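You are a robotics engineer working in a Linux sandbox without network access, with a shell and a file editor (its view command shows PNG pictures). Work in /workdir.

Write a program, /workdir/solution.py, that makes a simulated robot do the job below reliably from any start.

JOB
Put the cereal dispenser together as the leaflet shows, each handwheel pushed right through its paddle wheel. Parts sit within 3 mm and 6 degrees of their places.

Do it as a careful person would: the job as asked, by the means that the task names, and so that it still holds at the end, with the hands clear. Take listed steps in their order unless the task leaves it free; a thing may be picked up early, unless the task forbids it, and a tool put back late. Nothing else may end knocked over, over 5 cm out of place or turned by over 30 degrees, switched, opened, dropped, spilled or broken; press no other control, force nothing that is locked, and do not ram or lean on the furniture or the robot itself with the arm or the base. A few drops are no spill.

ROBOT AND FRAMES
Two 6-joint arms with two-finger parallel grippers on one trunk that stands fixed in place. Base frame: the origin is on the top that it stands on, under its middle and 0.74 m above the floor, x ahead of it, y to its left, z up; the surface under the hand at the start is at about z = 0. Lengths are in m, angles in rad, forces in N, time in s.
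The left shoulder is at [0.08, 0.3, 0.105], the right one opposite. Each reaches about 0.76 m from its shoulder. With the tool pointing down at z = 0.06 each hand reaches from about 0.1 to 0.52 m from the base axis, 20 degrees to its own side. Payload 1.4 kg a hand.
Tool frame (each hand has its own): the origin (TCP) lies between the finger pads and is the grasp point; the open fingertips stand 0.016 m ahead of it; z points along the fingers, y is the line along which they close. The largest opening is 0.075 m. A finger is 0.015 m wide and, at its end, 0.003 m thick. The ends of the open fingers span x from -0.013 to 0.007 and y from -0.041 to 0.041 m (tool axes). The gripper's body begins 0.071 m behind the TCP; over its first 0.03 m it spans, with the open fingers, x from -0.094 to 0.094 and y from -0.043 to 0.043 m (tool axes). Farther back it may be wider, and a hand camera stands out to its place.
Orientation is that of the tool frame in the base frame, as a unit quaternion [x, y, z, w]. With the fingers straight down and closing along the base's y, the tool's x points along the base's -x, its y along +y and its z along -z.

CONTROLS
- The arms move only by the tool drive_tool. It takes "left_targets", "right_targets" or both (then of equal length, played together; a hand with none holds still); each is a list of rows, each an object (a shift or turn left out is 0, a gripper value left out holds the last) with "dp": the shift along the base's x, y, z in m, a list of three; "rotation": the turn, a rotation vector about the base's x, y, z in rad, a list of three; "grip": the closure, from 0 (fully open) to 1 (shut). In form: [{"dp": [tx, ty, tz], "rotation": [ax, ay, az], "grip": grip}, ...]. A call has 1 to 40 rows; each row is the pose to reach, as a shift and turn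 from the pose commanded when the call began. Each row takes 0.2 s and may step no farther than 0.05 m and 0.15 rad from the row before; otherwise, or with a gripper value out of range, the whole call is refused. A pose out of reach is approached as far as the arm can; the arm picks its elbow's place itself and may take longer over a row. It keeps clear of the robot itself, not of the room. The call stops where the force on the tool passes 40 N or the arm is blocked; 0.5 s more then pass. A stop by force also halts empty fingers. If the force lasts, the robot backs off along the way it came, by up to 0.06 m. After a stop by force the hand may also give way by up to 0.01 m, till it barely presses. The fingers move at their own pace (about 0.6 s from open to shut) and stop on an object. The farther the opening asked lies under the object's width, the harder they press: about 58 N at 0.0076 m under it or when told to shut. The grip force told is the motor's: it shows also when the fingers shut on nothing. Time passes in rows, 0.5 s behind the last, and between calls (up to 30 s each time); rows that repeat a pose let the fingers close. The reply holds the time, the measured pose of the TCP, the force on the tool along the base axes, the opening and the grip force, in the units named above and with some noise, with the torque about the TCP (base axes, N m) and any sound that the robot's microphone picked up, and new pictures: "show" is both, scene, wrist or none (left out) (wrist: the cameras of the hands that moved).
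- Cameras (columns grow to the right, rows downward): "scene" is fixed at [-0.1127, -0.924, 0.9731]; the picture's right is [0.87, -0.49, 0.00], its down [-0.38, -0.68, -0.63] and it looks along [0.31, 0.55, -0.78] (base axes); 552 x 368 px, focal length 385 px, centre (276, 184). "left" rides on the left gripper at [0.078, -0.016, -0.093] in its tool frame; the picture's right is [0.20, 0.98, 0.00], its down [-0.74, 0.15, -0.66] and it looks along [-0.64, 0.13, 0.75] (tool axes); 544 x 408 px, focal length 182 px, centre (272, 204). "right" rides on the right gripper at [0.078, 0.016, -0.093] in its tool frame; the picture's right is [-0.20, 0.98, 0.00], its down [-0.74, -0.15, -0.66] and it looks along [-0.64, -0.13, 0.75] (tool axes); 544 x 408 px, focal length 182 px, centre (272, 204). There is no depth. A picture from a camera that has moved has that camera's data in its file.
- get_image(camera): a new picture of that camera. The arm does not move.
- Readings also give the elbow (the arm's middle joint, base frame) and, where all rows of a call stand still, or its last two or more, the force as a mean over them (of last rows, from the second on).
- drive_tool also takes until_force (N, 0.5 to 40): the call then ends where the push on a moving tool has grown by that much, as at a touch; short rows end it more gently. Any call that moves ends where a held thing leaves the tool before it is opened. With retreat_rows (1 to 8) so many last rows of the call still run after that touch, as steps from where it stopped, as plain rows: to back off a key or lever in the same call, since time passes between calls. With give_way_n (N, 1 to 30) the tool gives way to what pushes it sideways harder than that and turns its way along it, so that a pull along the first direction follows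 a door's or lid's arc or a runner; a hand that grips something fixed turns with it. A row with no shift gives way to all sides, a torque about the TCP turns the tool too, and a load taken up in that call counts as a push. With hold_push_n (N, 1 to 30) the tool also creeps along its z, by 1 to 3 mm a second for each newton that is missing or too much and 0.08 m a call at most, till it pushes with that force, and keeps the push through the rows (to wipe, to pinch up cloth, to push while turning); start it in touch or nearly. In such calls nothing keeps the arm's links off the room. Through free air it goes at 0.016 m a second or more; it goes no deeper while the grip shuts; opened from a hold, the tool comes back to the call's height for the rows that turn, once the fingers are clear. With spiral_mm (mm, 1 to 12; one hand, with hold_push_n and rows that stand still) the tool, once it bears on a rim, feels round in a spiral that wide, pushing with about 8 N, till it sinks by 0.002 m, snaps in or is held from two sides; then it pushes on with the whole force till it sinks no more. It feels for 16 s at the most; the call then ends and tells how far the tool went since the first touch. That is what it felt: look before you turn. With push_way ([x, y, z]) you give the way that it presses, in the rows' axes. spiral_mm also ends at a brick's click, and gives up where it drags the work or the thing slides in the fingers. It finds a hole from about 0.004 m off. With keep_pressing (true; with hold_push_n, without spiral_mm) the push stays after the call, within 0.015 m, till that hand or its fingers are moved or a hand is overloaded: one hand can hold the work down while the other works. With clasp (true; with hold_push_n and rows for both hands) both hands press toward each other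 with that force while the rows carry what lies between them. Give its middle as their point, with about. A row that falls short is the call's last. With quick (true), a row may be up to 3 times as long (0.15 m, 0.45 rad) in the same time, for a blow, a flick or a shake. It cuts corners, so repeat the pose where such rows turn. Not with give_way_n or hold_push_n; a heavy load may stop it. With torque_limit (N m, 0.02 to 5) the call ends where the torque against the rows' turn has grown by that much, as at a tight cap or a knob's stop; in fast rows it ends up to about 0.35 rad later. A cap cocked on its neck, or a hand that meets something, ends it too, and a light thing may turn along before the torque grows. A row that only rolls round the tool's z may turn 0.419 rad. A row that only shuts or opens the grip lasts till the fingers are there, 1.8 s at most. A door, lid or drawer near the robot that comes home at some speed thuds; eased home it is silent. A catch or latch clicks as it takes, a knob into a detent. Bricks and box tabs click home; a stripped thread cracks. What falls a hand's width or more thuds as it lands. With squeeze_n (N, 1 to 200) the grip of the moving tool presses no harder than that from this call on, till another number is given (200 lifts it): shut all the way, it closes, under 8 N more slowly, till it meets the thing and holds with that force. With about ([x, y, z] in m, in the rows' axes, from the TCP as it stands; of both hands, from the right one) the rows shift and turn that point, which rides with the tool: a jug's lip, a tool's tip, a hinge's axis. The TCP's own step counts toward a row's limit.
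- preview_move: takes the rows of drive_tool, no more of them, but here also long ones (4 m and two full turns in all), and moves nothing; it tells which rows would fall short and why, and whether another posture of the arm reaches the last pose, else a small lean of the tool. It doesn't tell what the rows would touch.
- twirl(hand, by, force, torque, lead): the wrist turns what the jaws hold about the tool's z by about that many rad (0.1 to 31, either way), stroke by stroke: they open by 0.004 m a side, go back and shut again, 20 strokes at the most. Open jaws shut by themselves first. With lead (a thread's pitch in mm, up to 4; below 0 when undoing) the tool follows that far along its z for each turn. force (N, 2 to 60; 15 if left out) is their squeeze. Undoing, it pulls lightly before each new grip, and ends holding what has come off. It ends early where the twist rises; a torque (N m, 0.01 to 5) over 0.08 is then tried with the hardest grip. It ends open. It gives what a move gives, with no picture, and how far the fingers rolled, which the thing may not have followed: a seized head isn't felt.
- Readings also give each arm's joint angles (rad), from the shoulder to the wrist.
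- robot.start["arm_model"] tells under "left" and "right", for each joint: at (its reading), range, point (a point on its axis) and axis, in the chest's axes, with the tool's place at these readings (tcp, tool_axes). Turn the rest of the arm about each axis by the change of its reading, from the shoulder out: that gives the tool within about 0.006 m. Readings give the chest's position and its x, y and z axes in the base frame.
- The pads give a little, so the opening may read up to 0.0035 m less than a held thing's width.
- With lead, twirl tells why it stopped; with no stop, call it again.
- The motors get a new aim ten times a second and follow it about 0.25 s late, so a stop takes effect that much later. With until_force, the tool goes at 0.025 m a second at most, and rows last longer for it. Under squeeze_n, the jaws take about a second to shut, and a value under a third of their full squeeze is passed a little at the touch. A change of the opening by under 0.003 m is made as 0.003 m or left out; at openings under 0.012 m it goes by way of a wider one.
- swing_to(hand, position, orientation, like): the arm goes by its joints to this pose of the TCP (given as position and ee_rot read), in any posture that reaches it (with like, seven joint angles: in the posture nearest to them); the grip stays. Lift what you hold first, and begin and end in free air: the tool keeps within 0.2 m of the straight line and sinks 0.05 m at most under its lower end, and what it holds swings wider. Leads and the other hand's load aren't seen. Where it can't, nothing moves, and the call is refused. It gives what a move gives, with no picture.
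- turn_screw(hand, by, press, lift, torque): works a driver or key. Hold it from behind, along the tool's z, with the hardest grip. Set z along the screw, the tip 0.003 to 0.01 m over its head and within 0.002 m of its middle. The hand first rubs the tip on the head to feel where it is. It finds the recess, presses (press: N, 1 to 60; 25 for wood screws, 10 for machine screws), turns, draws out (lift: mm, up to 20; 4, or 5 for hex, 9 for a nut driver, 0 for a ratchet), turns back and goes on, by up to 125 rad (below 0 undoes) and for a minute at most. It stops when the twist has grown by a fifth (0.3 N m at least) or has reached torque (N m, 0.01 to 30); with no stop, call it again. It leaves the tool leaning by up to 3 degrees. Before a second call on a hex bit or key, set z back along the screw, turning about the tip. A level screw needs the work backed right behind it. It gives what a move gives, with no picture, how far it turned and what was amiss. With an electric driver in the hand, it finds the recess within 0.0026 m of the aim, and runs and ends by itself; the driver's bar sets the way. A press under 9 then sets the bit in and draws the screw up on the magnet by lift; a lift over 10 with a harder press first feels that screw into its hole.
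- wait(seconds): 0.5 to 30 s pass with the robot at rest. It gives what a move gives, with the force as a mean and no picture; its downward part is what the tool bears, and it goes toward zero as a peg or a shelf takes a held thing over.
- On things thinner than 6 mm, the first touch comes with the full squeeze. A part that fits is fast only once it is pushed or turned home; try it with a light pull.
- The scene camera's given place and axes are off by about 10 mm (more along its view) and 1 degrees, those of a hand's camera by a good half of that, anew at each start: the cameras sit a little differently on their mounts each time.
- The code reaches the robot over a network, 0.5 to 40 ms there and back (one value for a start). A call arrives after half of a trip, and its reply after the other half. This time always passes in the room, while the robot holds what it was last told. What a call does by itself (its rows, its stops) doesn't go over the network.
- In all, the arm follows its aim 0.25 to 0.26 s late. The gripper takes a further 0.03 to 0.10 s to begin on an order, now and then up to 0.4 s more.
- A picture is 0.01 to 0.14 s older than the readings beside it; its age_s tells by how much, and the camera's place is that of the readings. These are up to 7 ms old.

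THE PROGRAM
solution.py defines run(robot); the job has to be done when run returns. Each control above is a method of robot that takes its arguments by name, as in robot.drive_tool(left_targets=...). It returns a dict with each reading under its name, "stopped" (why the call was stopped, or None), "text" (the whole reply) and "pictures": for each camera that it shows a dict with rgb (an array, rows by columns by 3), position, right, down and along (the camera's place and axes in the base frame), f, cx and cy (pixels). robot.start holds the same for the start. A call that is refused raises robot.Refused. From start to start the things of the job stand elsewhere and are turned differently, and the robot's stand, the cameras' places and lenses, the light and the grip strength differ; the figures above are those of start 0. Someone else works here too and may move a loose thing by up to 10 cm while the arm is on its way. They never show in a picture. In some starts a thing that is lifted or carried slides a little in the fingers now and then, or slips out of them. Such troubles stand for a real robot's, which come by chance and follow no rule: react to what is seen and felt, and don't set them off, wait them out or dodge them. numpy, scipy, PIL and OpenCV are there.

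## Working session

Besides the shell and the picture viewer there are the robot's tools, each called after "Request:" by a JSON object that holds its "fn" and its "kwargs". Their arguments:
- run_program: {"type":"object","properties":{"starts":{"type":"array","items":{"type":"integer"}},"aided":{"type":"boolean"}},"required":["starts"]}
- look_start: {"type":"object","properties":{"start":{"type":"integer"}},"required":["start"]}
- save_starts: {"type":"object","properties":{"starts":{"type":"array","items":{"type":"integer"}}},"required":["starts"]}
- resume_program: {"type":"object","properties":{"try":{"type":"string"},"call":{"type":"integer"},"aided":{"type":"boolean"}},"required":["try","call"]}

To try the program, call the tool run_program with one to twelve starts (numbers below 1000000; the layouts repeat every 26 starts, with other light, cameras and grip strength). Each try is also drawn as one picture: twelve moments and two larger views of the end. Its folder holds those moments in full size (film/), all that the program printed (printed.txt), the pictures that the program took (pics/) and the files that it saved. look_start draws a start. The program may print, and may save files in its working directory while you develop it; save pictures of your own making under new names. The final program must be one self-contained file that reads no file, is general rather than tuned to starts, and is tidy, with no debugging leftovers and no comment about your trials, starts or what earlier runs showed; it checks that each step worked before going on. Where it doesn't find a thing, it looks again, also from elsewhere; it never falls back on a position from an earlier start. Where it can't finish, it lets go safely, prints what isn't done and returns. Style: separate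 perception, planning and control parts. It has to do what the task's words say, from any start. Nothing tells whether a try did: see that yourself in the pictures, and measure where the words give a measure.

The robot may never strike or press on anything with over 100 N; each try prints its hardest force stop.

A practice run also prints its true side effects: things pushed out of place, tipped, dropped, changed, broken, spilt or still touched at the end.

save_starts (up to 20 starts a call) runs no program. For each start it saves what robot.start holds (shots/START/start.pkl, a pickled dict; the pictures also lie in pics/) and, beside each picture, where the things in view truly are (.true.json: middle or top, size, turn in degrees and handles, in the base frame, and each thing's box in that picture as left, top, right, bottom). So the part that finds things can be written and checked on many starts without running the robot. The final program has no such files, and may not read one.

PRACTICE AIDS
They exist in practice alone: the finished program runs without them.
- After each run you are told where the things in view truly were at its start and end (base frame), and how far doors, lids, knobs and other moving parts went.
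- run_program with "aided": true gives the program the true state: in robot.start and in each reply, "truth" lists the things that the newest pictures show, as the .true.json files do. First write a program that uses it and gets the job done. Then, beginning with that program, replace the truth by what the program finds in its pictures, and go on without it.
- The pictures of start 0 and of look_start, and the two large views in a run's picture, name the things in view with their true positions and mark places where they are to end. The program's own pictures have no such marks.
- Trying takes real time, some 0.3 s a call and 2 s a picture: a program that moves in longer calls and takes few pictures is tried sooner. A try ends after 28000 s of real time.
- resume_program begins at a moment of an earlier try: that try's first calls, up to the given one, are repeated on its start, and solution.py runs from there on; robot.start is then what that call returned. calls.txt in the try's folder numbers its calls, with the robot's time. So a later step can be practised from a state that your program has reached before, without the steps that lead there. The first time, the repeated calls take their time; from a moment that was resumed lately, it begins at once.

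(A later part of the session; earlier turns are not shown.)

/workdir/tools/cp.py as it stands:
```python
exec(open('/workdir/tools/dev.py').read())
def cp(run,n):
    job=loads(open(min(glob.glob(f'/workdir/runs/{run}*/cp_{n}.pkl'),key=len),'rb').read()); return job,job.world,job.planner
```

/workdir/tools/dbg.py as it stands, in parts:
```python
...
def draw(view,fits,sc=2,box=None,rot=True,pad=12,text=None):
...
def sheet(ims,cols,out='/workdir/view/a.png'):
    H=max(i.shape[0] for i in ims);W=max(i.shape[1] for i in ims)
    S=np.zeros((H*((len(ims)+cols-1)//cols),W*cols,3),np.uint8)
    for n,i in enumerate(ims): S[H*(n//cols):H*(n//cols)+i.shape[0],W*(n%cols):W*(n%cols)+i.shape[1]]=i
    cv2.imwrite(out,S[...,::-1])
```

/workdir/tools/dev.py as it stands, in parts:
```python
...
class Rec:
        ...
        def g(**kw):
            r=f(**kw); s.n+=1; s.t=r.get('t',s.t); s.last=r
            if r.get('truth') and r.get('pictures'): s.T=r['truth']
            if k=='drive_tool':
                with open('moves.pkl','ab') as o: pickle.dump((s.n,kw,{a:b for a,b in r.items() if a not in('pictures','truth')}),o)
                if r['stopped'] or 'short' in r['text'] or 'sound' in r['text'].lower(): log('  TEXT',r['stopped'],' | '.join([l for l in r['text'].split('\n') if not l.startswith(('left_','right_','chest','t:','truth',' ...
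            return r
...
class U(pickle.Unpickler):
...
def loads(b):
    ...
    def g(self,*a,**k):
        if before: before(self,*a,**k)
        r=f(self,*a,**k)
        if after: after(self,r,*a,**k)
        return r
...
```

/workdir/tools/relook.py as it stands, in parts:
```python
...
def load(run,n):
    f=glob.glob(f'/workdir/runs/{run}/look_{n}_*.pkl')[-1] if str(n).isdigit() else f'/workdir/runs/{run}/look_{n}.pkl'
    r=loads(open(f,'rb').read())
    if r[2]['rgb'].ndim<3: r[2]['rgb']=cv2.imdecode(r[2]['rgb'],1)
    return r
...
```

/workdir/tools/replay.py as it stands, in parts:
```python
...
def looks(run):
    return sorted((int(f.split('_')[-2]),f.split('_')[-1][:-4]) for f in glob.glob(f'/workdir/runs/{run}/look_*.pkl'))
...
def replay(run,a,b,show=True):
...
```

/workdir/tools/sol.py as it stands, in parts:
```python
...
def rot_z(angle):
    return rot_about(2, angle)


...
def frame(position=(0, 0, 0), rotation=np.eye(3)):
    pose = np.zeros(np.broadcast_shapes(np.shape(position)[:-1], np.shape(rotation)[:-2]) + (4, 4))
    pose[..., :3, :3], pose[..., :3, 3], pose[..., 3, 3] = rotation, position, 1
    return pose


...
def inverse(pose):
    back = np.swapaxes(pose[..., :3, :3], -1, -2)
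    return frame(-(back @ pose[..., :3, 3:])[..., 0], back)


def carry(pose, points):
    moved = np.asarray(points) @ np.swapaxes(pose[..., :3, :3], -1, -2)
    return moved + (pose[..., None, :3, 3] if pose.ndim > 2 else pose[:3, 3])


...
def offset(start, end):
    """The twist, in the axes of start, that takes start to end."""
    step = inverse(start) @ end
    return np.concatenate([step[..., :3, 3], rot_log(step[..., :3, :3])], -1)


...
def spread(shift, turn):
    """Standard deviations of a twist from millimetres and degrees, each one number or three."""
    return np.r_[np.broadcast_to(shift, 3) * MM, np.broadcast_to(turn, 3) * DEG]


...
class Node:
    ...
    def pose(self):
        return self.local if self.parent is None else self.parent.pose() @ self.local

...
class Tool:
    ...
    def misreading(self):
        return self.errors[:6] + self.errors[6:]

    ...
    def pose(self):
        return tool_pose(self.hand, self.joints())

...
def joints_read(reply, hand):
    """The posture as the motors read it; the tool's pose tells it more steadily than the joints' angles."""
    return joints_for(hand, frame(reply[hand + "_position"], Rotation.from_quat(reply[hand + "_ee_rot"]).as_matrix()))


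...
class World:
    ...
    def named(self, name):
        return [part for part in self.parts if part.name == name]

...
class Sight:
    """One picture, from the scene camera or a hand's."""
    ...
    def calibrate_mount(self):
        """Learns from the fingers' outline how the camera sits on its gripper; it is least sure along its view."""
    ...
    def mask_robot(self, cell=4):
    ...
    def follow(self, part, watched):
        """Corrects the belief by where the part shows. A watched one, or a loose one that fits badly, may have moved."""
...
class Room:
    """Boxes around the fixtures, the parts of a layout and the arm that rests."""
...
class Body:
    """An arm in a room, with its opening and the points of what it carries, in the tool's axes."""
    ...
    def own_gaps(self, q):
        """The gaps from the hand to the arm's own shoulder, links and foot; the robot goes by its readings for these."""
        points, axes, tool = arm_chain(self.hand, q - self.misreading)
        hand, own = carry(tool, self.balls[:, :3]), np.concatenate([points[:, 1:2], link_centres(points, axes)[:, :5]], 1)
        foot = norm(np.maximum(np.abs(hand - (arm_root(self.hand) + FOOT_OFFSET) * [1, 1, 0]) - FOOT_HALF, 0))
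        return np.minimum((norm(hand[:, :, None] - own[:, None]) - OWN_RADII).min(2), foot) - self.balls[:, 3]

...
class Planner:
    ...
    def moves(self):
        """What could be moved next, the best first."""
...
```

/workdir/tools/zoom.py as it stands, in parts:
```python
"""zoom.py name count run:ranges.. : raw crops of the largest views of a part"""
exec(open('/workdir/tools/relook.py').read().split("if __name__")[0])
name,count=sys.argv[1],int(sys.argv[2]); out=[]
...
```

View /workdir/view/a.png

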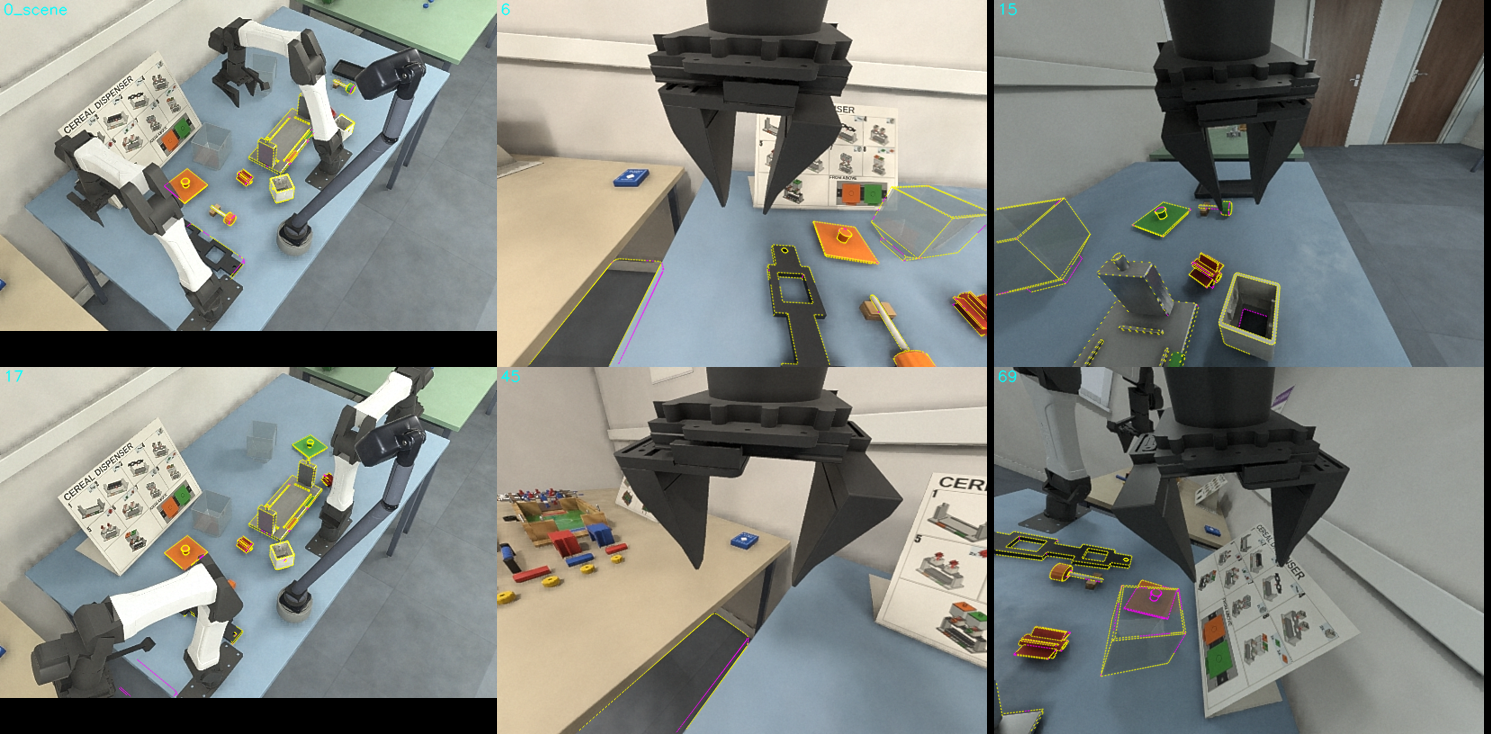

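```bash
cd /workdir && cat src/e_fit.py
```

```text
# ======================================================================================
# Perception: pictures and the fitting of shapes to their edges
# ======================================================================================

class View:
    """A picture with its lens, how well each pixel matches each of the parts' colours, and its edges."""

    MARGIN = 64

    def __init__(self, picture):
        self.rgb = np.asarray(picture["rgb"], np.float32)
        self.f, self.centre = picture["f"], np.array([picture["cx"], picture["cy"]]) - 0.5
        self.size = np.array(self.rgb.shape[1::-1])
        axes = np.c_[picture["right"], picture["down"], picture["along"]]
        self.told_pose = frame(picture["position"], Rotation.from_matrix(axes).as_matrix())
        self.image = cv2.GaussianBlur(self.rgb, (0, 0), 0.6)
        self.logs = np.log(cv2.GaussianBlur(self.rgb, (0, 0), 0.9) + 8)
        self.colours = self.match_colours()
        self.cover_with(np.full(self.rgb.shape[:2], 9.0, np.float32))

    def cover_with(self, depths):
        """Takes the depth of the robot in each pixel; its own gripper is at zero."""
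        self.cover, self.free = depths, (depths > 0).astype(np.float32)
        self.fields = {}

    def match_colours(self):
        r, g, b = cv2.split(self.logs)
        blue, light = b - r, (r + g + b) / 3
        top = ((blue > 0.15) & (blue < 0.65) & (g > r) & (g < b + 0.03) & (light > 4.2))[::3, ::3]
        top_blue, top_light = (float(np.median(m[::3, ::3][top])) for m in (blue, light)) if top.sum() > 300 else (0.35, 4.9)
        vivid = ramp(r - np.minimum(g, b), 0.45, 0.75)
        yellowish = ramp((g - b) / np.maximum(r - b, 0.1), 0.2, 0.4)
        neutral = ramp(blue / top_blue, 0.75, 0.45) * ramp(np.maximum(r, g) - b, 0.4, 0.25)
        grey = ramp(np.maximum(np.maximum(r, g), b) - np.minimum(np.minimum(r, g), b), 0.5, 0.35)
        return {"red": vivid * (1 - yellowish),
                "orange": np.maximum(ramp(r - b, 0.7, 1.0), ramp(r - g, 0.24, 0.36) * ramp(r - b, 0.4, 0.55)) * yellowish,
                "green": ramp(g - np.maximum(r, b), 0.15, 0.35),
                "black": ramp(light - top_light, -0.45, -0.75) * grey,
                "finger": ramp(light - top_light, 0.0, -0.5) * grey,
                "white": neutral * ramp(light - top_light, -0.75, -0.35),
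                "steel": neutral,
                "haze": ramp(blue / top_blue, 0.95, 0.7) * ramp(light - top_light, -0.6, -0.3) * grey}

    def field(self, colour):
        """A padded, blurred map of edge directions (as doubled angles) and of the slope of a colour."""
        if "edges" not in self.fields:
            dx, dy = (cv2.Sobel(self.logs, cv2.CV_32F, *d, scale=0.125) for d in ((1, 0), (0, 1)))
            xx, xy, yy = (cv2.transform(m, np.ones((1, 3))) for m in (dx * dx, dx * dy, dy * dy))
            self.fields["edges"] = [m / (xx + yy + 2.5e-4) * self.free for m in (xx - yy, 2 * xy)]
        if colour not in self.fields:
            slopes = [cv2.Sobel(self.colours[colour], cv2.CV_32F, *d, scale=-0.6) * self.free for d in ((1, 0), (0, 1))]
            stack = cv2.GaussianBlur(cv2.merge(self.fields["edges"] + slopes), (0, 0), 1.4)
            self.fields[colour] = cv2.copyMakeBorder(stack, *[self.MARGIN] * 4, cv2.BORDER_CONSTANT)
        return self.fields[colour]

    def pixels(self, points):
        return self.f * points[..., :2] / np.maximum(points[..., 2:], 1e-3) + self.centre

    def rays(self, pixels):
        slopes = (np.asarray(pixels, float) - self.centre) / self.f
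        return np.concatenate([slopes, np.ones_like(slopes[..., :1])], -1)

    @staticmethod
    def sample(image, pixels):
        grid = pixels.astype(np.float32).reshape(len(pixels), -1, 2)
        values = cv2.remap(image, grid, None, cv2.INTER_LINEAR, borderMode=cv2.BORDER_REPLICATE)
        return values if pixels.ndim == 3 else values[:, 0]

    def shows(self, points):
        pixels = self.pixels(points)
        inside = (points[:, 2] > 0.02) & np.all((pixels > 2) & (pixels < self.size - 3), axis=1)
        columns, rows = np.round(pixels[inside]).astype(int).T
        inside[inside] = points[inside, 2] < self.cover[rows, columns]
        return inside

    def paint(self, image, triangles, value):
        """Fills triangles that are given in the camera's axes."""
        for corners in self.pixels(triangles[triangles[..., 2].min(1) > 0.01]):
            cv2.fillConvexPoly(image, np.round(corners).astype(np.int32), value)


class Screen:
    """Tells which points, in the camera's axes, lie behind a shape."""

    def __init__(self, shape, pose):
        corners = carry(pose, shape.triangles)
        crossed = np.cross(corners[:, [1, 2, 0]], corners[:, [2, 0, 1]])
        volume = np.einsum("ij,ij->i", crossed[:, 0], corners[:, 0])
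        facing = volume < -1e-12
        self.weights = (crossed[facing] / volume[facing, None, None]).transpose(1, 2, 0).astype(np.float32)
        self.middle = corners.reshape(-1, 3).mean(0)
        self.radius = norm(corners.reshape(-1, 3) - self.middle).max()

    def hides(self, points, slack=0.7 * MM):
        hidden, distance = np.zeros(len(points), bool), norm(points)
        near = (points @ self.middle / distance) ** 2 > self.middle @ self.middle - self.radius ** 2
        if near.any() and self.weights.size:
            a, b, c = (points[near] * (1 - slack / distance[near, None])).astype(np.float32) @ self.weights
            hidden[near] = np.any((np.minimum(np.minimum(a, b), c) >= 0) & (a + b + c > 1), axis=1)
        return hidden


class Contour:
    """Points along the edges of a shape that the camera should see, with the edges found near them."""

    SPACING = 3.0

    def __init__(self, view, shape, pose, screens, most=260):
        self.view, self.shape = view, shape
        a, b = carry(pose, shape.edges[:, 0]), carry(pose, shape.edges[:, 1])
        left, right = (shape.edges[:, k] @ pose[:3, :3].T for k in (2, 3))
        facing = np.stack([np.sum(n * (a + b), 1) for n in (left, right)])
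        outline = facing.prod(0) < 0
        wanted = (outline | ((facing.min(0) < 0) & ~shape.outline_only)) & (np.maximum(a[:, 2], b[:, 2]) > 0.02)
        ends = [np.clip(view.pixels(p), -150, view.size + 150) for p in (a, b)]
        length = norm(ends[0] - ends[1]) * wanted
        spacing = max(self.SPACING, length.sum() / (2.5 * most))
        steps = np.where(length > 0.25 * spacing, np.maximum(np.round(length / spacing), 1), 0).astype(int)
        edge = np.repeat(np.arange(len(a)), steps)
        share = (np.arange(len(edge)) - np.repeat(np.cumsum(steps) - steps, steps) + 0.5) / steps[edge]
        points = a[edge] + share[:, None] * (b - a)[edge]
        own = Screen(shape, pose)
        unhidden = ~own.hides(points)
        keep = unhidden & view.shows(points)
        plane = np.cross(a, b)
        plane *= np.where(np.sum(plane * (left + right), 1) < 0, -1, 1)[:, None]
        normals = unit(plane[edge, :2])
        both = left + right
        crest = unit(np.where(outline[:, None], plane, both))
        bevels = shape.bevels[:len(a)]
        rounding = bevels[:, None] * (crest - both / np.maximum(1 + np.sum(left * right, 1), 0.3)[:, None])
        step_out = np.c_[normals, np.zeros(len(edge))] * points[:, 2:] / view.f
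        for screen in screens:
            keep[keep] = ~(screen.hides(points[keep]) | screen.hides((points + 2 * step_out)[keep], 3 * MM))
        self.share_seen = keep.sum() / max(unhidden.sum(), 1)
        self.edge, self.points, self.normals = edge[keep], (points + rounding[edge])[keep], normals[keep]
        self.outline, self.directions = outline[self.edge], unit(shape.edges[self.edge, 1] - shape.edges[self.edge, 0])
        self.outer = self.outline & ~own.hides((points + 1.5 * step_out)[keep] * 50)
        vague = (bevels * ~outline)[self.edge] * view.f / self.points[:, 2]
        self.length = np.minimum(length / np.maximum(steps, 1) / self.SPACING, 1.5)[self.edge] / (1 + (vague / 2) ** 2)
        self.pixels = view.pixels(self.points)

    def slopes(self, normals=None):
        """How far each point moves across its edge, in pixels, for a twist in the camera's axes."""
        normals, depth = self.normals if normals is None else normals, self.points[:, 2:]
        along = np.c_[normals, -np.sum(normals * self.points[:, :2], 1) / depth[:, 0]] * self.view.f / depth
        return np.c_[along, np.cross(self.points, along)]

    def likeness(self, shifts):
        """A rough measure of how well the contour suits the picture at each of these shifts."""
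        rows = slice(None, None, max(1, len(self.points) // 80))
        field, (nx, ny) = self.view.field(self.shape.colour), self.normals[rows].T
        spots = np.round(self.pixels[rows]).astype(int) + self.view.MARGIN
        index = (spots @ [1, field.shape[1]])[:, None] + shifts @ [1, field.shape[1]]
        wanted = np.c_[nx * nx - ny * ny, 2 * nx * ny, self.normals[rows] * self.outer[rows, None]]
        total = (field.reshape(-1, 4)[index] @ wanted[:, :, None].astype(np.float32))[..., 0].mean(0)
        return total * self.length.sum()

    def search(self, reach, most=4):
        """Finds the picture's edges near each point, and how well each suits the shape."""
        view, count = self.view, len(self.points)
        offsets = np.arange(-reach - 1.5, reach + 1.6, 0.5)
        grid = self.pixels[:, None] + offsets[:, None] * self.normals[:, None]
        tangent = self.normals[:, None, ::-1] * [1, -1]
        profile = sum(view.sample(view.image, grid + k * tangent) for k in (-1, 0, 1)) / 3
        order = np.arange(count)
        together = (self.edge[:, None] == self.edge) & (np.abs(order[:, None] - order) <= (4 if self.shape.clear else 1))
        pooled = together.sum(1)
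        profile = ((together / pooled[:, None]).astype(np.float32) @ profile.reshape(count, -1)).reshape(profile.shape)
        change, third = profile[:, 2:] - profile[:, :-2], np.full(3, 1 / 3, np.float32)
        strength = np.sqrt(np.maximum(2 * change ** 2 @ third - (change @ third) ** 2, 0))
        floor = (0.9 + 0.006 * profile[:, 2:-2] @ third) * (0.4 + 1.3 / np.sqrt(pooled))[:, None]
        mid, before, after = strength[:, 1:-1], strength[:, :-2], strength[:, 2:]
        ratio = mid / floor
        merit = np.where((mid > before) & (mid >= after), ramp(ratio, 0.6, 1.2) * ratio / (ratio + 1.5), 0)
        place = offsets[2:-2] + 0.25 * (before - after) / np.minimum(before - 2 * mid + after, -1e-6)
        spots, out = grid[:, 2:-2], 1.6 * self.normals[:, None]
        merit *= view.sample(view.free, spots + out) * view.sample(view.free, spots - out)
        colours = np.array(self.shape.edge_colours)[self.edge]
        for colour in set(colours) & set(view.colours):
            rows = colours == colour
            inner, outer = (view.sample(view.colours[colour], (spots + k * out)[rows]) for k in (-1, 1))
            border = self.outer if colour == self.shape.colour else self.outline
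            suits = np.where(border[rows, None], inner * (1 - 0.7 * outer), 0.6 * np.maximum(inner, outer))
            least = {"steel": 0.35, "black": 0.3, "haze": 0.7}.get(colour, 0.1)
            merit[rows] *= least + (1 - least) * suits
        best = np.argsort(-merit, 1)[:, :most]
        self.offsets, self.merits = np.take_along_axis(place, best, 1), np.take_along_axis(merit, best, 1)

    def found(self):
        """For each point, the merit of the edge that lies right on it."""
        return np.max(self.merits * np.exp(-0.5 * (self.offsets / 0.9) ** 2), 1)


def shift_grid(reach, most=12):
    steps = np.unique(np.round(np.linspace(-reach, reach, 2 * int(min(reach / 1.5, most)) + 1))).astype(int)
    return np.stack(np.meshgrid(steps, steps), -1).reshape(-1, 2)


class Fit:
    """Brings a shape's edges onto the picture's.

    The shape is expected at a pose in the camera's axes, and off it by a twist with the covariance
    doubt. That twist is root @ unknowns, the unknowns being standard normal beforehand.
    """

    def __init__(self, view, shape, expected, doubt, screens, aligned=False):
        self.view, self.shape, self.expected, self.screens = view, shape, expected, screens
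        self.root = np.linalg.cholesky(doubt)
        self.unknowns, self.information, self.scatter = np.zeros(6), np.eye(6), np.eye(6)
        self.support = self.size = self.evidence = 0.0
        self.proofs, self.unproven = np.zeros(3), np.zeros(3, bool)
        if self.trace():
            self.slide(aligned)
        if self.trace() and self.blur() > 1.2:
            self.explore()
        for reach, widths in ((4, (1.5, 1.0)), (3, (0.8, 0.6, 0.6))):
            if self.trace():
                self.search(reach)
                self.unknowns = self.climb(self.unknowns[None], widths)[0][0]
        if self.trace():
            self.judge()

    def judge(self):
        """Rates the result. One of the shape's axes is unproven if the edges that run across it are not found."""
        self.contour.search(2, 2)
        found, lengths = self.contour.found(), self.contour.length
        self.size = lengths.sum()
        self.support = found @ lengths / self.size
        self.evidence = self.size * (self.support - 0.15) - 0.5 * self.unknowns @ self.unknowns
        across = (1 - self.contour.directions ** 2) * lengths[:, None]
        self.proofs = (found - 0.15) @ across
        self.unproven = (across.sum(0) >= 10) & (found @ across < 0.4 * self.support * across.sum(0))

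    def likelihood(self):
        """What the picture alone tells of the twist, as an information matrix and vector."""
        back = np.linalg.inv(self.root)
        return back.T @ (self.information - np.eye(6)) @ back, back.T @ self.information @ self.unknowns

    def trace(self):
        self.pose = nudged(self.expected, self.root @ self.unknowns)
        self.contour = Contour(self.view, self.shape, self.pose, self.screens)
        self.twists = adjoint(self.pose) @ self.root
        self.slopes = self.contour.slopes() @ self.twists
        return len(self.slopes) > 5

    def blur(self):
        """How far, in pixels, the edges may still be from where they are traced."""
        return np.percentile(norm(self.slopes @ self.scatter), 80)

    def search(self, reach):
        self.contour.search(reach)
        self.targets = self.contour.offsets + (self.slopes @ self.unknowns)[:, None]

    def slide(self, aligned):
        """Where the whole contour may lie far off, first finds the shift that suits it."""
        count = len(self.slopes)
        drift = np.array([self.contour.slopes(np.tile(n, (count, 1))).mean(0) for n in np.eye(2)]) @ self.twists
        covariance = drift @ drift.T + 4 * np.eye(2)
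        reach = min(3 * np.sqrt(np.linalg.eigvalsh(covariance)[-1]), self.view.MARGIN - 1)
        if reach > 13:
            shifts, weights = shift_grid(3 if aligned else reach, 22), np.linalg.inv(covariance)
            best = shifts[np.argmax(self.contour.likeness(shifts) - 0.5 * np.sum(shifts @ weights * shifts, 1))]
            self.unknowns = drift.T @ weights @ best
            self.scatter = np.linalg.cholesky(np.eye(6) - drift.T @ weights @ drift)

    def weigh(self, tries, width, rows=slice(None)):
        misses = self.targets[rows] - (tries @ self.slopes[rows].T)[..., None]
        return self.contour.merits[rows] * np.exp(-0.5 * (misses / width) ** 2)

    def climb(self, tries, widths):
        for width in widths:
            weights = self.weigh(tries, width)
            weight = weights.max(2) * self.contour.length / max(width, 1.0) ** 2
            targets = self.targets[np.arange(len(self.targets)), weights.argmax(2)]
            weighted = self.slopes.T * weight[:, None]
            information = weighted @ self.slopes + np.eye(6)
            tries = np.linalg.solve(information, weighted @ targets[..., None])[..., 0]
        self.information = information[0]
        return tries, self.weigh(tries, widths[-1]).max(2) @ self.contour.length - 0.5 * np.sum(tries ** 2, 1)

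    def explore(self, draws=500, kept=12):
        blur = self.blur()
        self.search(int(np.clip(2.8 * blur, 4, 30)))
        tries = self.unknowns + np.random.default_rng(0).normal(size=(draws, 6)) @ self.scatter.T
        tries[0] = self.unknowns
        width, rows = float(np.clip(blur / 2.5, 1.2, 4)), slice(None, None, max(1, len(self.slopes) // 70))
        scores = self.weigh(tries, width, rows).max(2) @ self.contour.length[rows]
        scores[0] = np.inf
        tries, scores = self.climb(tries[np.argsort(-scores)[:kept]], np.geomspace(width, 0.8, 6))
        self.unknowns = tries[np.argmax(scores)]
```

```bash
cd /workdir && X='CHECKPOINT|plan 0|look|misfit' W=260 N=14 tools/lg 030_start25 222 250; X='CHECKPOINT|plan 0|misfit' W=120 N=30 tools/lg 030_start0 235 256; X='CHECKPOINT|plan 0|misfit' W=120 N=30 tools/lg 030_start11 323 345
```

```text
/workdir/runs/030_start25
223 454 grip 71 -> 71.0
224 457 glide err [2.7 0.2 1.9] [ 0.2 -1.2 -0. ] F [-0.5, 0.4, -1.0]
225 457 verify ch True 0.36
225 457 DONE chute [ 0.5 -0.9 0.3 -0.1 0.1 0.1] T [-58.3 -0.9 139. ] yaw 0 tilt 0 z [0.106, 0.172] bel [-1. 0. 0.] st [0.323, -0.303]
230 466 TEXT None right hand out of reach, approached as far as the arm can: row 6 (row 6: the arm would meet the robot's body; short by 0.004 m and 0.017 rad)
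232 467 grip 75 -> 75.0
233 470 glide err [ 7.8 -2.7 -3.7] [-0.4 -2.4 -0. ] F [0.2, 1.6, -1.2]
233 470 TROUBLE the right arm stopped: out of reach T [ 48.3 -181.9 33. ] yaw -2 tilt 0 z [0.0, 0.066] bel [1. 2. 0.] st [0.323, -0.303]
237 476 glide err [ 3.6 0.5 -2.5] [ 0.1 -1.1 0.2] F [0.7, 0.1, -0.3]
239 478 TEXT None right hand out of reach, approached as far as the arm can: row 6 (row 6: the arm would meet the robot's body; short by 0.011 m and 0.035 rad)
241 479 grip 75 -> 75.0
242 482 glide err [ 4.7 -1.7 -5.8] [-0.3 -1.7 -0.4] F [-1.6, 2.3, -1.5]
242 482 TROUBLE the right arm stopped: out of reach T [ 48.3 -181.9 33. ] yaw -2 tilt 0 z [0.0, 0.066] bel [1. 2. 0.] st [0.323, -0.303]
248 492 TEXT None right hand out of reach, approached as far as the arm can: row 7 (row 7: the arm would meet the robot's body; short by 0.004 m and 0.035 rad)
/workdir/runs/030_start0
235 452 look left st 0.45/46 !orha 0.33/141
236 452 look left st 0.43/44 orha 0.33/141
238 461 glide err [ 0.3 -1.7 -3.9] [0.4 0.4 0.1] F [0.5, -1.0, -0.4]
239 465 glide err [-0.3 0. -0.7] [ 0.1 0.1 -0.1] F [0.3, -1.2, -0.8]
240 465 look left orha 0.34/141
241 469 glide err [ 0.3 0.6 -3. ] [0.2 0. 0. ] F [-1.0, 1.1, -1.2]
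242 473 glide err [-0.4 -1.1 2.5] [-0.3 -0.1 -0.1] F [-0.3, 3.7, -2.4]
243 476 glide err [0.2 1.1 2. ] [-0.2 -0. 0.1] F [-1.0, 3.5, -0.8]
244 480 glide err [ 1.4 -1.4 1.8] [-0.3 -0.1 0.1] F [-0.7, 1.5, -0.4]
245 480 look left orha 0.35/141
246 484 glide err [-1.2 0.4 -3.2] [0.5 0.1 0.2] F [0.1, 0.9, -0.2]
247 487 glide err [0.1 0.2 5.1] [-0.6 -0.2 -0.1] F [-1.5, 2.0, -1.3]
248 491 glide err [ 1. 0.1 -1.1] [ 0.1 0. -0.2] F [0.3, 1.5, -0.7]
249 495 glide err [0.2 0.3 2.1] [-0.4 0.1 0.1] F [-0.1, 1.8, -0.4]
250 495 look left orha 0.34/142
251 498 glide err [ 0.9 -0.1 -1.6] [ 0.4 -0.1 -0. ] F [0.1, -0.1, -1.9]
252 502 glide err [-0.6 -0.7 -1.6] [ 0.2 0.1 -0. ] F [0.0, -0.4, -0.7]
253 506 glide err [-0.3 -0.3 -1.8] [ 0. 0.2 -0. ] F [-0.4, -0.4, -1.9]
254 509 glide err [-0.2 0.2 3.5] [-0.2 -0.2 0. ] F [-1.2, 2.4, -0.7]
255 509 look left orha 0.35/142
255 509 TROUBLE the orange handwheel does not come in line with its place T [-53.1 -75.9 159. ] yaw 20 tilt 90 z [0.142,
256 509 look left orha 0.36/142
/workdir/runs/030_start11
323 618 look left st 0.44/61 orha 0.34/134 !grha 0.30/46
325 624 glide err [-0.8 0.6 -3.9] [0.5 0.1 0.1] F [-0.5, 0.4, -1.4]
326 627 glide err [-0.5 0.3 -2.1] [ 0.3 0.1 -0.1] F [-1.8, -0.7, -2.5]
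327 629 glide err [ 0.4 0.1 -0.7] [ 0.1 -0. -0.1] F [-0.2, -0.6, -2.3]
328 629 look left !orha 0.32/134 !grha 0.25/37
329 629 look left orha 0.33/134 !grha 0.26/37
330 632 glide err [-0.5 -0.9 -0.8] [ 0.2 -0.3 -0.2] F [-0.5, -1.4, -2.2]
331 635 glide err [-1.1 -0.7 0.9] [-0.1 -0.2 -0. ] F [1.2, -0.8, -2.2]
332 638 glide err [ 0.7 -0.2 1.2] [-0.2 0.2 0. ] F [-0.8, -1.1, -1.8]
333 640 glide err [ 0.7 -0.3 1.2] [-0.2 0.2 0. ] F [0.3, -0.2, 0.0]
334 640 look left !orha 0.33/133 !grha 0.26/36
335 640 look left !orha 0.33/133 !grha 0.25/36
335 640 TROUBLE it does not show how the orange handwheel sits in the fingers T [-59.3 -75. 158. ] yaw 166 tilt 90 z [0.
336 640 look left !orha 0.33/133 !grha 0.24/36
337 640 look left !orha 0.32/133 !grha 0.23/36
338 640 look scene !orha 0.00/0
340 646 look left st 0.50/225 orha 0.62/133
342 652 glide err [0.5 0.6 1. ] [-0.2 0.1 -0. ] F [-0.4, 0.5, -1.9]
343 652 look left orha 0.58/133
344 655 glide err [-1.2 1.9 1.6] [-0.1 0. 0.1] F [-1.8, 3.2, -3.0]
345 655 look left orha 0.52/117
```

```bash
cd /workdir && export OMP_NUM_THREADS=1; python3 tools/relook.py 030_start0 233,240 2.2 fit; cp view/a.png view/b.png;  python3 tools/relook.py 030_start11 328,343 2.2 fit; python3 -c "
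from PIL import Image
a,b=Image.open('view/a.png'),Image.open('view/b.png'); c=Image.new('RGB',(max(a.width,b.width),a.height+b.height)); c.paste(b,(0,0)); c.paste(a,(0,b.height)); c.save('view/a.png'); print(c.size)"; grep -A1 "MOVE chute" runs/030_start25/log.txt | grep MOVE | cut -c1-150
```

```text
233 br 0.58/109 tr 0.41/30 ch 0.44/150 ch 0.44/33 pawh 0.38/76 pawh 0.40/33 grha 0.38/26 ho 0.62/29 orha 0.57/142 st 0.49/207
240 br 0.50/57 tr 0.42/70 ch 0.49/79 !ch 0.24/30 grha 0.43/42 st 0.46/198 orha 0.34/141
328 br 0.62/70 tr 0.83/34 ch 0.57/84 !pawh 0.32/24 !grha 0.25/37 st 0.44/132 !orha 0.32/134
343 br 0.66/81 tr 0.48/47 ch 0.55/180 pawh 0.41/113 ch 0.56/194 pawh 0.39/127 grha 0.34/50 st 0.48/140 !ho 0.47/10 ho 0.34/84 orha 0.58/133
(400, 809)
200   411 MOVE chute right 0.5 seat [ 62.  -4. 121.  63. 109.  94.] [ 13. -11. 104.  66.  92.   7.] plan 0s
225   457 MOVE chute right 1.4 [ 0.18 -0.48] [-27. -29. 140.  67.  90. -30.] [-62.  -3. 121.  60.  90.  28.] plan 0s
234   470 MOVE chute right 3.2 [ 0.18 -0.48] [-27. -29. 140.  67.  90. -30.] [-62.  -3. 121.  60.  90.  28.] plan 0s
243   482 MOVE chute right 4.0 [ 0.16 -0.46] [-52. -30. 141.  68.  90.  35.] [-56.  -8. 126.  60.  90. -11.] plan 0s
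252   496 MOVE chute right 4.9 [ 0.18 -0.48] [-22. -19. 137.  70.  94. -25.] [-65.   6. 114.  67.  85.  25.] plan 0s
261   510 MOVE chute right 6.6 [ 0.18 -0.48] [-27. -29. 140.  67.  90. -30.] [-62.  -3. 121.  60.  90.  28.] plan 0s
268   520 MOVE chute right 5.8 [ 0.18 -0.48] [-58. -20. 138.  70.  85.  29.] [-65.   6. 114.  67.  85.  25.] plan 0s
279   538 MOVE chute right 7.6 [ 0.16 -0.46] [-19.  -8. 133.  72.  97. -20.] [-83.  -2. 127.  66.  74.  50.] plan 0s
296   575 MOVE chute right 0.6 seat [-52. -19. 133.  62. 109.  83.] [-15.  -9. 102.  66.  83. -19.] plan 0s
```

View /workdir/view/a.png

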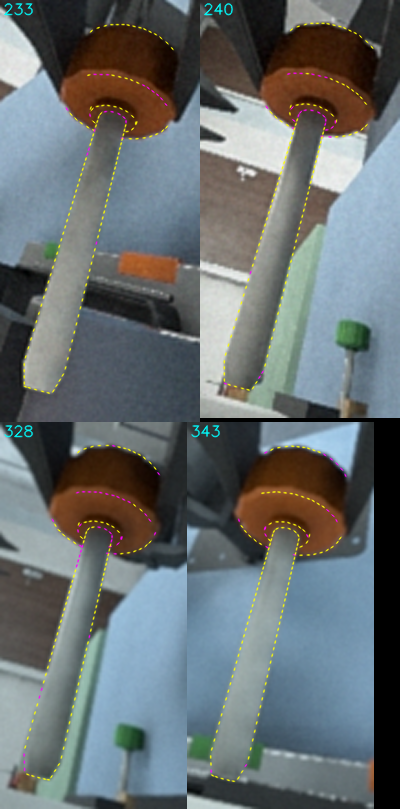

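```bash
cd /workdir && cat > /tmp/a.py <<'E'
exec(open('/workdir/tools/cp.py').read())
job,W,P=cp('030_start25',225)
f=open('/workdir/runs/030_start25/moves.pkl','rb'); M=[]
while 1:
    try: M.append(pickle.load(f))
    except EOFError: break
tool=W.tools['right']; print('misreading',(tool.misreading()/DEG).round(1))
for k,(n,kw,r) in enumerate(M):
    if 'robot' in r['text'] and 'body' in r['text']:
        q=joints_read(r,'right'); b=Body(tool,Room({},[]),0.075); g=b.own_gaps((q+tool.misreading())[None])[0]
        print(n,(q/DEG).round(),'own min %.0f ball %d'%(g.min()/MM,g.argmin()),b.balls[g.argmin()]/MM,(np.array(r['right_position'])/MM).round(),r['text'].split('\n')[0][60:200])
E
OMP_NUM_THREADS=1 python3 /tmp/a.py
```

```text
misreading [ 0.1 -0.6  0.4  0.5  0.6  3. ]
230 [-27. -29. 139.  70.  89. -33.] own min 8 ball 7 [ -2.   45.5 -29.    9. ] [ 143. -366.   68.] 
239 [-26. -29. 138.  71.  90. -32.] own min 9 ball 7 [ -2.   45.5 -29.    9. ] [ 144. -366.   72.] 
248 [-50. -29. 139.  71.  90.  34.] own min 5 ball 17 [  3.  -40.    3.    3.5] [ 143. -363.   68.] 
257 [-23. -18. 138.  70.  93. -28.] own min 10 ball 42 [  87.   17. -103.   22.] [ 145. -369.   58.] 
260 [-23. -20. 138.  69.  92. -29.] own min 12 ball 42 [  87.   17. -103.   22.] [ 151. -368.   60.] 
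264 [-27. -29. 139.  70.  89. -33.] own min 11 ball 7 [ -2.   45.5 -29.    9. ] [ 146. -367.   68.] 
275 [-57. -20. 134.  75.  85.  27.] own min 6 ball 14 [  3.5 -39.   13.5   2.5] [ 143. -365.   79.] 
```

```bash
cd /workdir && cat > /tmp/a.py <<'E'
exec(open('/workdir/tools/cp.py').read())
import re
for run in sorted(glob.glob('/workdir/runs/0[23]*')):
  if not os.path.exists(run+'/moves.pkl'): continue
  f=open(run+'/moves.pkl','rb'); M=[]
  while 1:
    try: M.append(pickle.load(f))
    except EOFError: break
  c=0
  for k,(n,kw,r) in enumerate(M):
    if 'short by' in r['text'] and c<4:
        c+=1; h='right' if 'right_targets' in kw else 'left'; rows=kw[h+'_targets']; l=[x for x in r['text'].split('\n') if 'short by' in x][0]
        print(run[-12:],n,len(rows),'dt %.1f'%(r['t']-M[k-1][2]['t']),l[52:230])
E
OMP_NUM_THREADS=1 python3 /tmp/a.py | tail -22
```

```text
s/022_start1 265 18 dt 4.1  can: row 16 (row 16: the arm would meet the other arm; short by 0.01 m and 0.017 rad)
s/022_start1 269 4 dt 1.5  can: row 1 (row 1: the arm would meet the other arm; short by 0.021 m and 0.017 rad)
s/022_start1 273 4 dt 1.5  can: row 1 (row 1: the arm would meet the other arm; short by 0.02 m and 0.017 rad)
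s/022_start1 277 18 dt 5.4  can: row 15 (row 15: the arm would meet the other arm; short by 0.014 m and 0.035 rad)
/027_start11 369 17 dt 1.9 m can: row 6 (row 6: the arm would meet the robot's body; short by 0.009 m and 0.052 rad)
/027_start11 373 17 dt 1.5 m can: row 4 (row 4: the arm would meet the robot's body; short by 0.009 m and 0.035 rad)
/027_start11 377 17 dt 1.8 m can: row 6 (row 6: the arm would meet the robot's body; short by 0.013 m and 0.07 rad)
/027_start11 379 18 dt 3.5 m can: row 11 (row 11: the arm would meet the robot's body; short by 0.01 m and 0.035 rad)
s/027_start2 201 20 dt 4.8  can: row 20 (row 20: joint 4 at its end (1 is at the shoulder); short by 0.01 m and 0.017 rad)
/027_start20 146 17 dt 2.0 m can: row 6 (row 6: the arm would meet the robot's body; short by 0.015 m and 0.07 rad)
/027_start20 148 15 dt 1.9 m can: row 5 (row 5: the arm would meet the robot's body; short by 0.004 m and 0.052 rad)
/027_start20 154 17 dt 1.5 m can: row 4 (row 4: the arm would meet the robot's body; short by 0.006 m and 0.035 rad)
/027_start20 158 18 dt 2.4 m can: row 8 (row 8: the arm would meet the robot's body; short by 0.01 m and 0.052 rad)
s/027_start7 292 18 dt 1.9  can: row 6 (row 6: the arm would meet the robot's body; short by 0.01 m and 0.035 rad)
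/030_start25 230 17 dt 1.9 m can: row 6 (row 6: the arm would meet the robot's body; short by 0.004 m and 0.017 rad)
/030_start25 239 17 dt 1.9 m can: row 6 (row 6: the arm would meet the robot's body; short by 0.011 m and 0.035 rad)
/030_start25 248 17 dt 2.1 m can: row 7 (row 7: the arm would meet the robot's body; short by 0.004 m and 0.035 rad)
/030_start25 257 18 dt 2.8 m can: row 10 (row 10: the arm would meet the robot's body; short by 0.004 m and 0.017 rad)
s/030_start7 165 22 dt 5.0 m can: row 20 (row 20: joint 4 at its end (1 is at the shoulder); short by 0.006 m and 0.052 rad)
```

```bash
cd /workdir && for a in "10 30 66" "20 76 106" "11 96 117"; do set -- $a; X='CHECKPOINT|plan 0|glide|look|circle|misfit@7' W=130 N=60 tools/lg 030_start$1 $2 $3 | uniq | awk '{k=$1" "$3; if(k!=last) print; last=k}' | sed 's/misfit//'; done; cat > /tmp/t.py <<'E'
exec(open('/workdir/tools/replay.py').read().split("\nif __name__")[0])
run,name,a,b=sys.argv[1],sys.argv[2],int(sys.argv[3]),int(sys.argv[4])
for n,cam in looks(run):
    if a<=n<=b:
        W,cam,pic,w,T=loads(open(f'/workdir/runs/{run}/look_{n}_{cam}.pkl','rb').read())
        st=[t for t in T if 'stand' in t['name']]
        if st: S=frame((*st[0]['centre'][:2],0),rot_z(st[0]['yaw']*DEG))
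        for t in T:
            if name in t['name'] and t['centre'][2]<float(sys.argv[5]) and t['centre'][2]>float(sys.argv[6]) and 'S' in dir(): print(n,(carry(inverse(S),np.array(t['centre']))/MM).round(),t['tilt'],[int(z*1000) for z in t['foot_top_z']],end=' | ')
print()
E
for a in "10 30 66" "20 76 106" "11 96 135"; do set -- $a; OMP_NUM_THREADS=1 python3 /tmp/t.py 030_start$1 tray $2 $3 0.031 0.02; done
```

```text
/workdir/runs/030_start10
 38 87 @0 0.9 -0.4 [-0.3 0.5 -0.5 0.1 -0.1 0.2]
 39 90 @0 1.3 -0.8 [ 0.5 0.7 -1. 0.2 -0.2 0.2]
 40 94 @0 1.1 -0.8 [ 0.1 0.7 -1.2 0.3 -0.3 0.2]
 42 97 @0 1.2 1.7 [ 0. 0.6 0.7 -0.4 -1. 0.3]
 49 110 @0 1.5 3.4 [0.9 1.1 3.2 0.4 0.1 0. ]
 50 114 @0 2.1 3.2 [ 1.6 1. 2.8 0.6 -0.2 0.1]
 51 117 @0 2.0 3.3 [ 1.3 1.2 2.9 0.3 -0.3 0.1]
 53 121 @0 2.6 3.6 [ 0.5 2.2 3.2 0.4 -0.3 0.2]
 59 133 @0 2.2 3.3 [0.5 2. 3.1 0.4 0.1 0.1]
 60 137 @0 2.2 2.8 [ 0.7 1.8 2.5 0.6 -0.1 -0.2]
 61 140 @0 2.8 2.9 [-0.4 2.5 2.7 0.6 -0.1 -0.2]
 63 144 @0 3.6 4.2 [-0.3 3. 3.3 0.6 -0.8 -0.3]
 65 148 TROUBLE the tray does not go in T [-0.3 2. 30. ] yaw 0 tilt 2 z [0.018, 0.042] bel [-0. -1. 14.] st [0.281, -0.296]
/workdir/runs/030_start20
 83 167 @0 0.7 0.9 [-0.4 0.3 0.6 0.3 0.3 0.1]
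 84 170 @0 1.1 0.9 [-0.5 0.5 0.7 0.1 0.1 0.2]
 85 174 @0 1.3 1.0 [-0.8 0.5 0.8 0.4 0.1 0.2]
 87 177 @0 0.6 2.1 [-0.3 0.3 1.7 0.8 -0.2 0.1]
 91 184 @0 1.3 1.4 [-0.6 0.7 1. 0.3 0.3 0.2]
 92 188 @0 1.1 1.3 [-0.8 0.4 1.1 0. 0.3 0.1]
 93 192 @0 1.3 1.3 [-0.8 0.7 1.1 0.1 0.1 0.2]
 95 195 @0 0.2 2.2 [-0.2 0.1 1.9 0.5 -0.1 0. ]
 99 202 @0 1.5 1.4 [-0.9 0.5 1. 0.1 0.4 0.3]
100 206 @0 1.3 1.2 [-1. 0.1 0.9 -0.1 0.3 0.3]
101 209 @0 1.1 1.2 [-0.8 0.5 1. 0.2 0.1 0.1]
103 213 @0 0.3 1.9 [-0.2 0.1 1.8 0.4 -0. -0.1]
105 217 TROUBLE the tray does not go in T [ 0. 0. 28.] yaw 179 tilt 2 z [0.016, 0.041] bel [-2. 2. 17.] st [0.304, -0.246]
/workdir/runs/030_start11
104 204 @0 2.2 4.2 [-1.8 1.2 3.6 0.5 0.4 0. ]
105 208 @0 2.2 4.0 [-1.7 1.4 3.5 0.4 0.3 -0. ]
106 211 @0 2.6 3.7 [-2.5 0.7 3.3 0.3 0.3 0. ]
108 215 @0 1.5 0.9 [-1.1 0.3 0.5 0.5 -0.2 -0.2]
110 216 grip 16 -> 15.8
112 219 @0 3.0 5.9 [-0.7 -2.6 4.3 -3.3 -0.5 -0.3]
112 219 verify tr True 2.96
112 219 @0 3.0 5.9 [-0.7 -2.6 4.3 -3.3 -0.5 -0.3]
114 225 @0 2.7 5.5 [-0.7 -2.2 4.2 -2.9 -0.4 -0.2]
116 230 @0 2.3 5.4 [-0.6 -2. 4.1 -2.8 -0.4 -0.2]
116 230 TROUBLE the tray does not sit right T [-1. 0. 26.] yaw 180 tilt 0 z [0.016, 0.036] bel [ 0. -2. 4.] st [0.288, -0.208]
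42 [-1. -0. 27.] 1 [16, 39] | 53 [-0.  1. 30.] 2 [19, 41] | 63 [-0.  2. 30.] 2 [18, 42] | 
87 [ 0.  0. 28.] 2 [16, 41] | 95 [ 0.  0. 28.] 2 [16, 41] | 103 [ 0.  0. 28.] 2 [16, 41] | 
108 [-1. -1. 27.] 2 [16, 38] | 112 [-1.  0. 26.] 0 [16, 36] | 114 [-1.  0. 26.] 0 [16, 36] | 116 [-1.  0. 26.] 0 [16, 36] | 117 [-1.  0. 26.] 0 [16, 36] | 119 [-1.  0. 26.] 0 [16, 36] | 121 [-1.  0. 26.] 0 [16, 36] | 
```

```bash
cd /workdir && export OMP_NUM_THREADS=1; cat > /tmp/a.py <<'E'
exec(open('/workdir/tools/relook.py').read().split("if __name__")[0])
ims=[]
for n in (112,114):
  W,cam,pic,watched,T=load('030_start11',n); tr=watched[0]
  for mode in (0,1):
    if mode: tr.put(tr.parent,at(z=16,rotation=tr.local[:3,:3].round()),spread((1,1,.4),(.4,.4,.6)))
    s=Sight(W,cam,pic); s.calibrate_mount(); s.mask_robot()
    s.follow(W.named('stand')[0],False)
    if not mode: f=s.follow(tr,True)
    else: f=s.fit(tr)
    print(n,mode,'%.2f %d ev %.1f'%(f.support,f.size,f.evidence),(offset(at(z=16,rotation=tr.local[:3,:3].round()),inverse(tr.parent.pose())@s.camera.pose()@f.pose)/spread(1,1)).round(1))
    v=copy.copy(s.view); v.rgb=np.clip(255*(v.rgb/160)**.6,0,255); ims.append(draw(v,[f],2,'fit',text=str(n)))
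sheet(ims,2)
E
python3 /tmp/a.py
```

```text
112 0 0.72 230 ev 128.1 [-0.8 -2.5  4.4 -3.3 -0.5 -0.3]
112 1 0.72 184 ev 103.6 [-0.6 -0.3  0.5  0.5 -0.4 -0.3]
114 0 0.64 197 ev 95.1 [-0.6 -2.1  4.2 -3.  -0.4 -0.2]
114 1 0.74 141 ev 82.3 [-1.1  0.   0.1  0.1  0.  -0. ]
```

View /workdir/view/a.png

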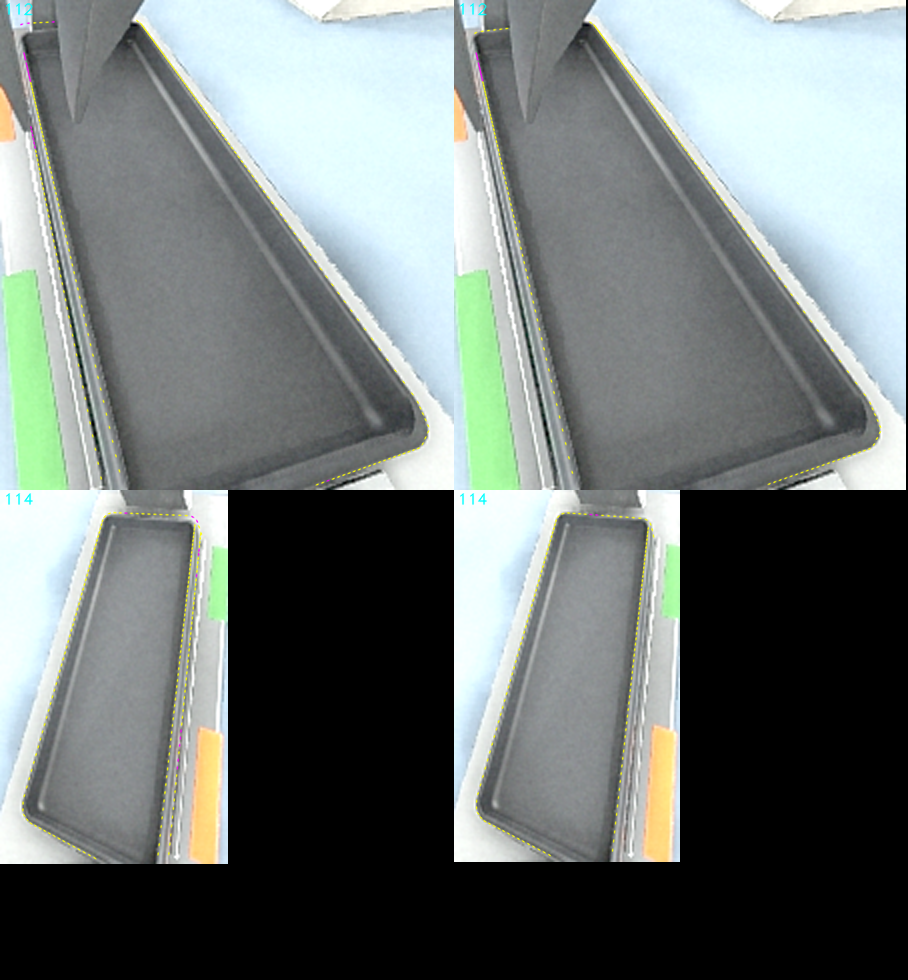

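```bash
cd /workdir && grep -l "left the tool" runs/*/log.txt | wc -l; ls runs/*/log.txt | wc -l; grep -h "TROUBLE.*left the tool" runs/*/log.txt | sed 's/the right arm stopped: //; s/: the held.* T / T /' | cut -c1-150; grep -c "slipped out" runs/*/log.txt | grep -v ":0"; X='CHECKPOINT|plan 0|glide|misfit@9' W=140 N=60 tools/lg 030_start11 457 495 | uniq
```

```text
2
30
102   237 TROUBLE stopped in row 15 (right hand) T [-456.2 -117.8    6. ] yaw 91 tilt 0 z [0.0, 0.012] bel [-0. -0. 17.] st [0.281, -0.296]
512   979 TROUBLE stopped in row 6 (right hand) T [373.7 100.   34. ] yaw -29 tilt 0 z [0.017, 0.05] bel [-19. -12. 185.] st [0.304, -0.246]
/workdir/runs/030_start11
457 857 look right !st 0.00/0 ho 0.52/376
462 868 look right ho 0.56/377
464 871 look right ho 0.50/377
465 874 misfit@0 2.6 2.3 [-1.6 2. 2. 0.8 0.5 -0. ]
466 878 circle 0.002 F [1.3, 1.5, 0.7]
466 878 misfit@0 0.7 -0.9 [-0.3 0.5 -1. 0.1 0. -0.1]
467 878 look right ho 0.55/337
467 878 misfit@0 0.6 -1.1 [ 0.3 0.2 -1.1 0.1 -0. -0.3]
469 879 grip 15 -> 14.5
471 882 look right ho 0.63/442
471 882 misfit@0 3.4 -0.5 [ 0.6 3. -0.6 0.4 0.1 -0.5]
471 882 verify ho True 1.05
471 882 misfit@0 3.4 -0.5 [ 0.6 3. -0.6 0.4 0.1 -0.5]
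474 894 look left ho 0.50/222
474 894 misfit@0 3.5 -0.5 [ 0.6 3.1 -0.7 0.4 0.1 -0.6]
477 904 look right ho 0.45/295
477 904 misfit@0 3.3 -0.5 [ 0.5 2.9 -0.6 0.3 -0. -0.6]
477 904 TROUBLE the hopper does not sit right T [ 61. 1.9 231. ] yaw 0 tilt 0 z [0.166, 0.296] bel [-0. -1. 0.] st [0.288, -0.208]
478 904 look scene 
480 907 look right ho 0.55/375
482 911 look right ho 0.49/401
484 914 look right ho 0.50/395
487 921 grip 0 -> 2.6
489 923 look right ho 0.59/501
491 926 look right !st 0.00/0 ho 0.58/500
491 926 TROUBLE the place for the hopper does not show T [ 67.9 52.8 264. ] yaw 0 tilt 2 z [0.197, 0.331] bel [-1. 3. 1.] st [0.288, -0.208]
492 926 look right ho 0.58/500
493 926 look right ho 0.58/500
494 926 look scene 
```

```bash
cd /workdir && grep -h " END .*li .*bel 0" runs/02*/log.txt runs/030*/log.txt | sed 's/.*END//; s/yaw.*//' | tr -d '\n' | sed 's/  */ /g'; echo; grep -h " END ho .*bel 0" runs/02*/log.txt runs/030*/log.txt | sed 's/.*END//; s/yaw.*//' | tr -d '\n' | sed 's/  */ /g'; echo; python3 - <<'E'
import json
d=json.load(open('/workdir/shots/0/pics/000_scene.true.json')); print([k for k in d]); print({k:v for k,v in d.items() if k!='things'}); print(d['things'][5])
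E
cat start0/pics/000_scene.json | head -c 900
```

```text
 grli [-1. 0.1 -0. ] orli [ 0.2 1.7 -0. ] grli [-0.7 2.3 -0. ] orli [-0.4 -0.7 -0. ] orli [ 0.9 0.9 -0. ] grli [-0.9 0.1 -0. ] orli [-1. 0.1 -0. ] grli [ 0. 2. -0.] orli [ 2.9 -1.1 -0. ] grli [ 1.2 1.4 -0. ] orli [ 1. 1.1 -0. ] grli [ 0.1 1.9 -0. ] orli [-0. 2.2 -0. ] grli [-0.8 -0.2 -0. ] 
 ho [0. 0.1 0. ] ho [-0.8 1.6 0. ] ho [1. 1. 0.] ho [-0. 1.6 0. ] ho [-0.3 0.3 0. ] ho [0.9 0.9 0. ] ho [ 0.1 -0.9 0. ] ho [-0. 0. 0.] ho [1. 1.9 0. ] ho [ 2. -0.9 0. ] ho [1.2 1.4 0. ] ho [-0. 0.1 0. ] ho [1.1 0.9 0. ] ho [0.9 1.2 0. ] ho [-0.8 -0.2 0. ] 
['time_s', 'things']
{'time_s': 0.0}
{'name': 'orange handwheel', 'centre': [0.217, 0.062, 0.017], 'size': [0.034, 0.034, 0.085], 'yaw': -90.0, 'tilt': 90, 'foot_top_z': [0.0, 0.034], 'box': [215, 132, 238, 145]}
{"position": [-0.1127, -0.924, 0.9731], "right": [0.8723, -0.489, 0.0], "down": [-0.3796, -0.6773, -0.6302], "along": [0.3081, 0.5497, -0.7765], "f": 384.6, "cx": 276.0, "cy": 184.0, "age_s": 0.092}
```

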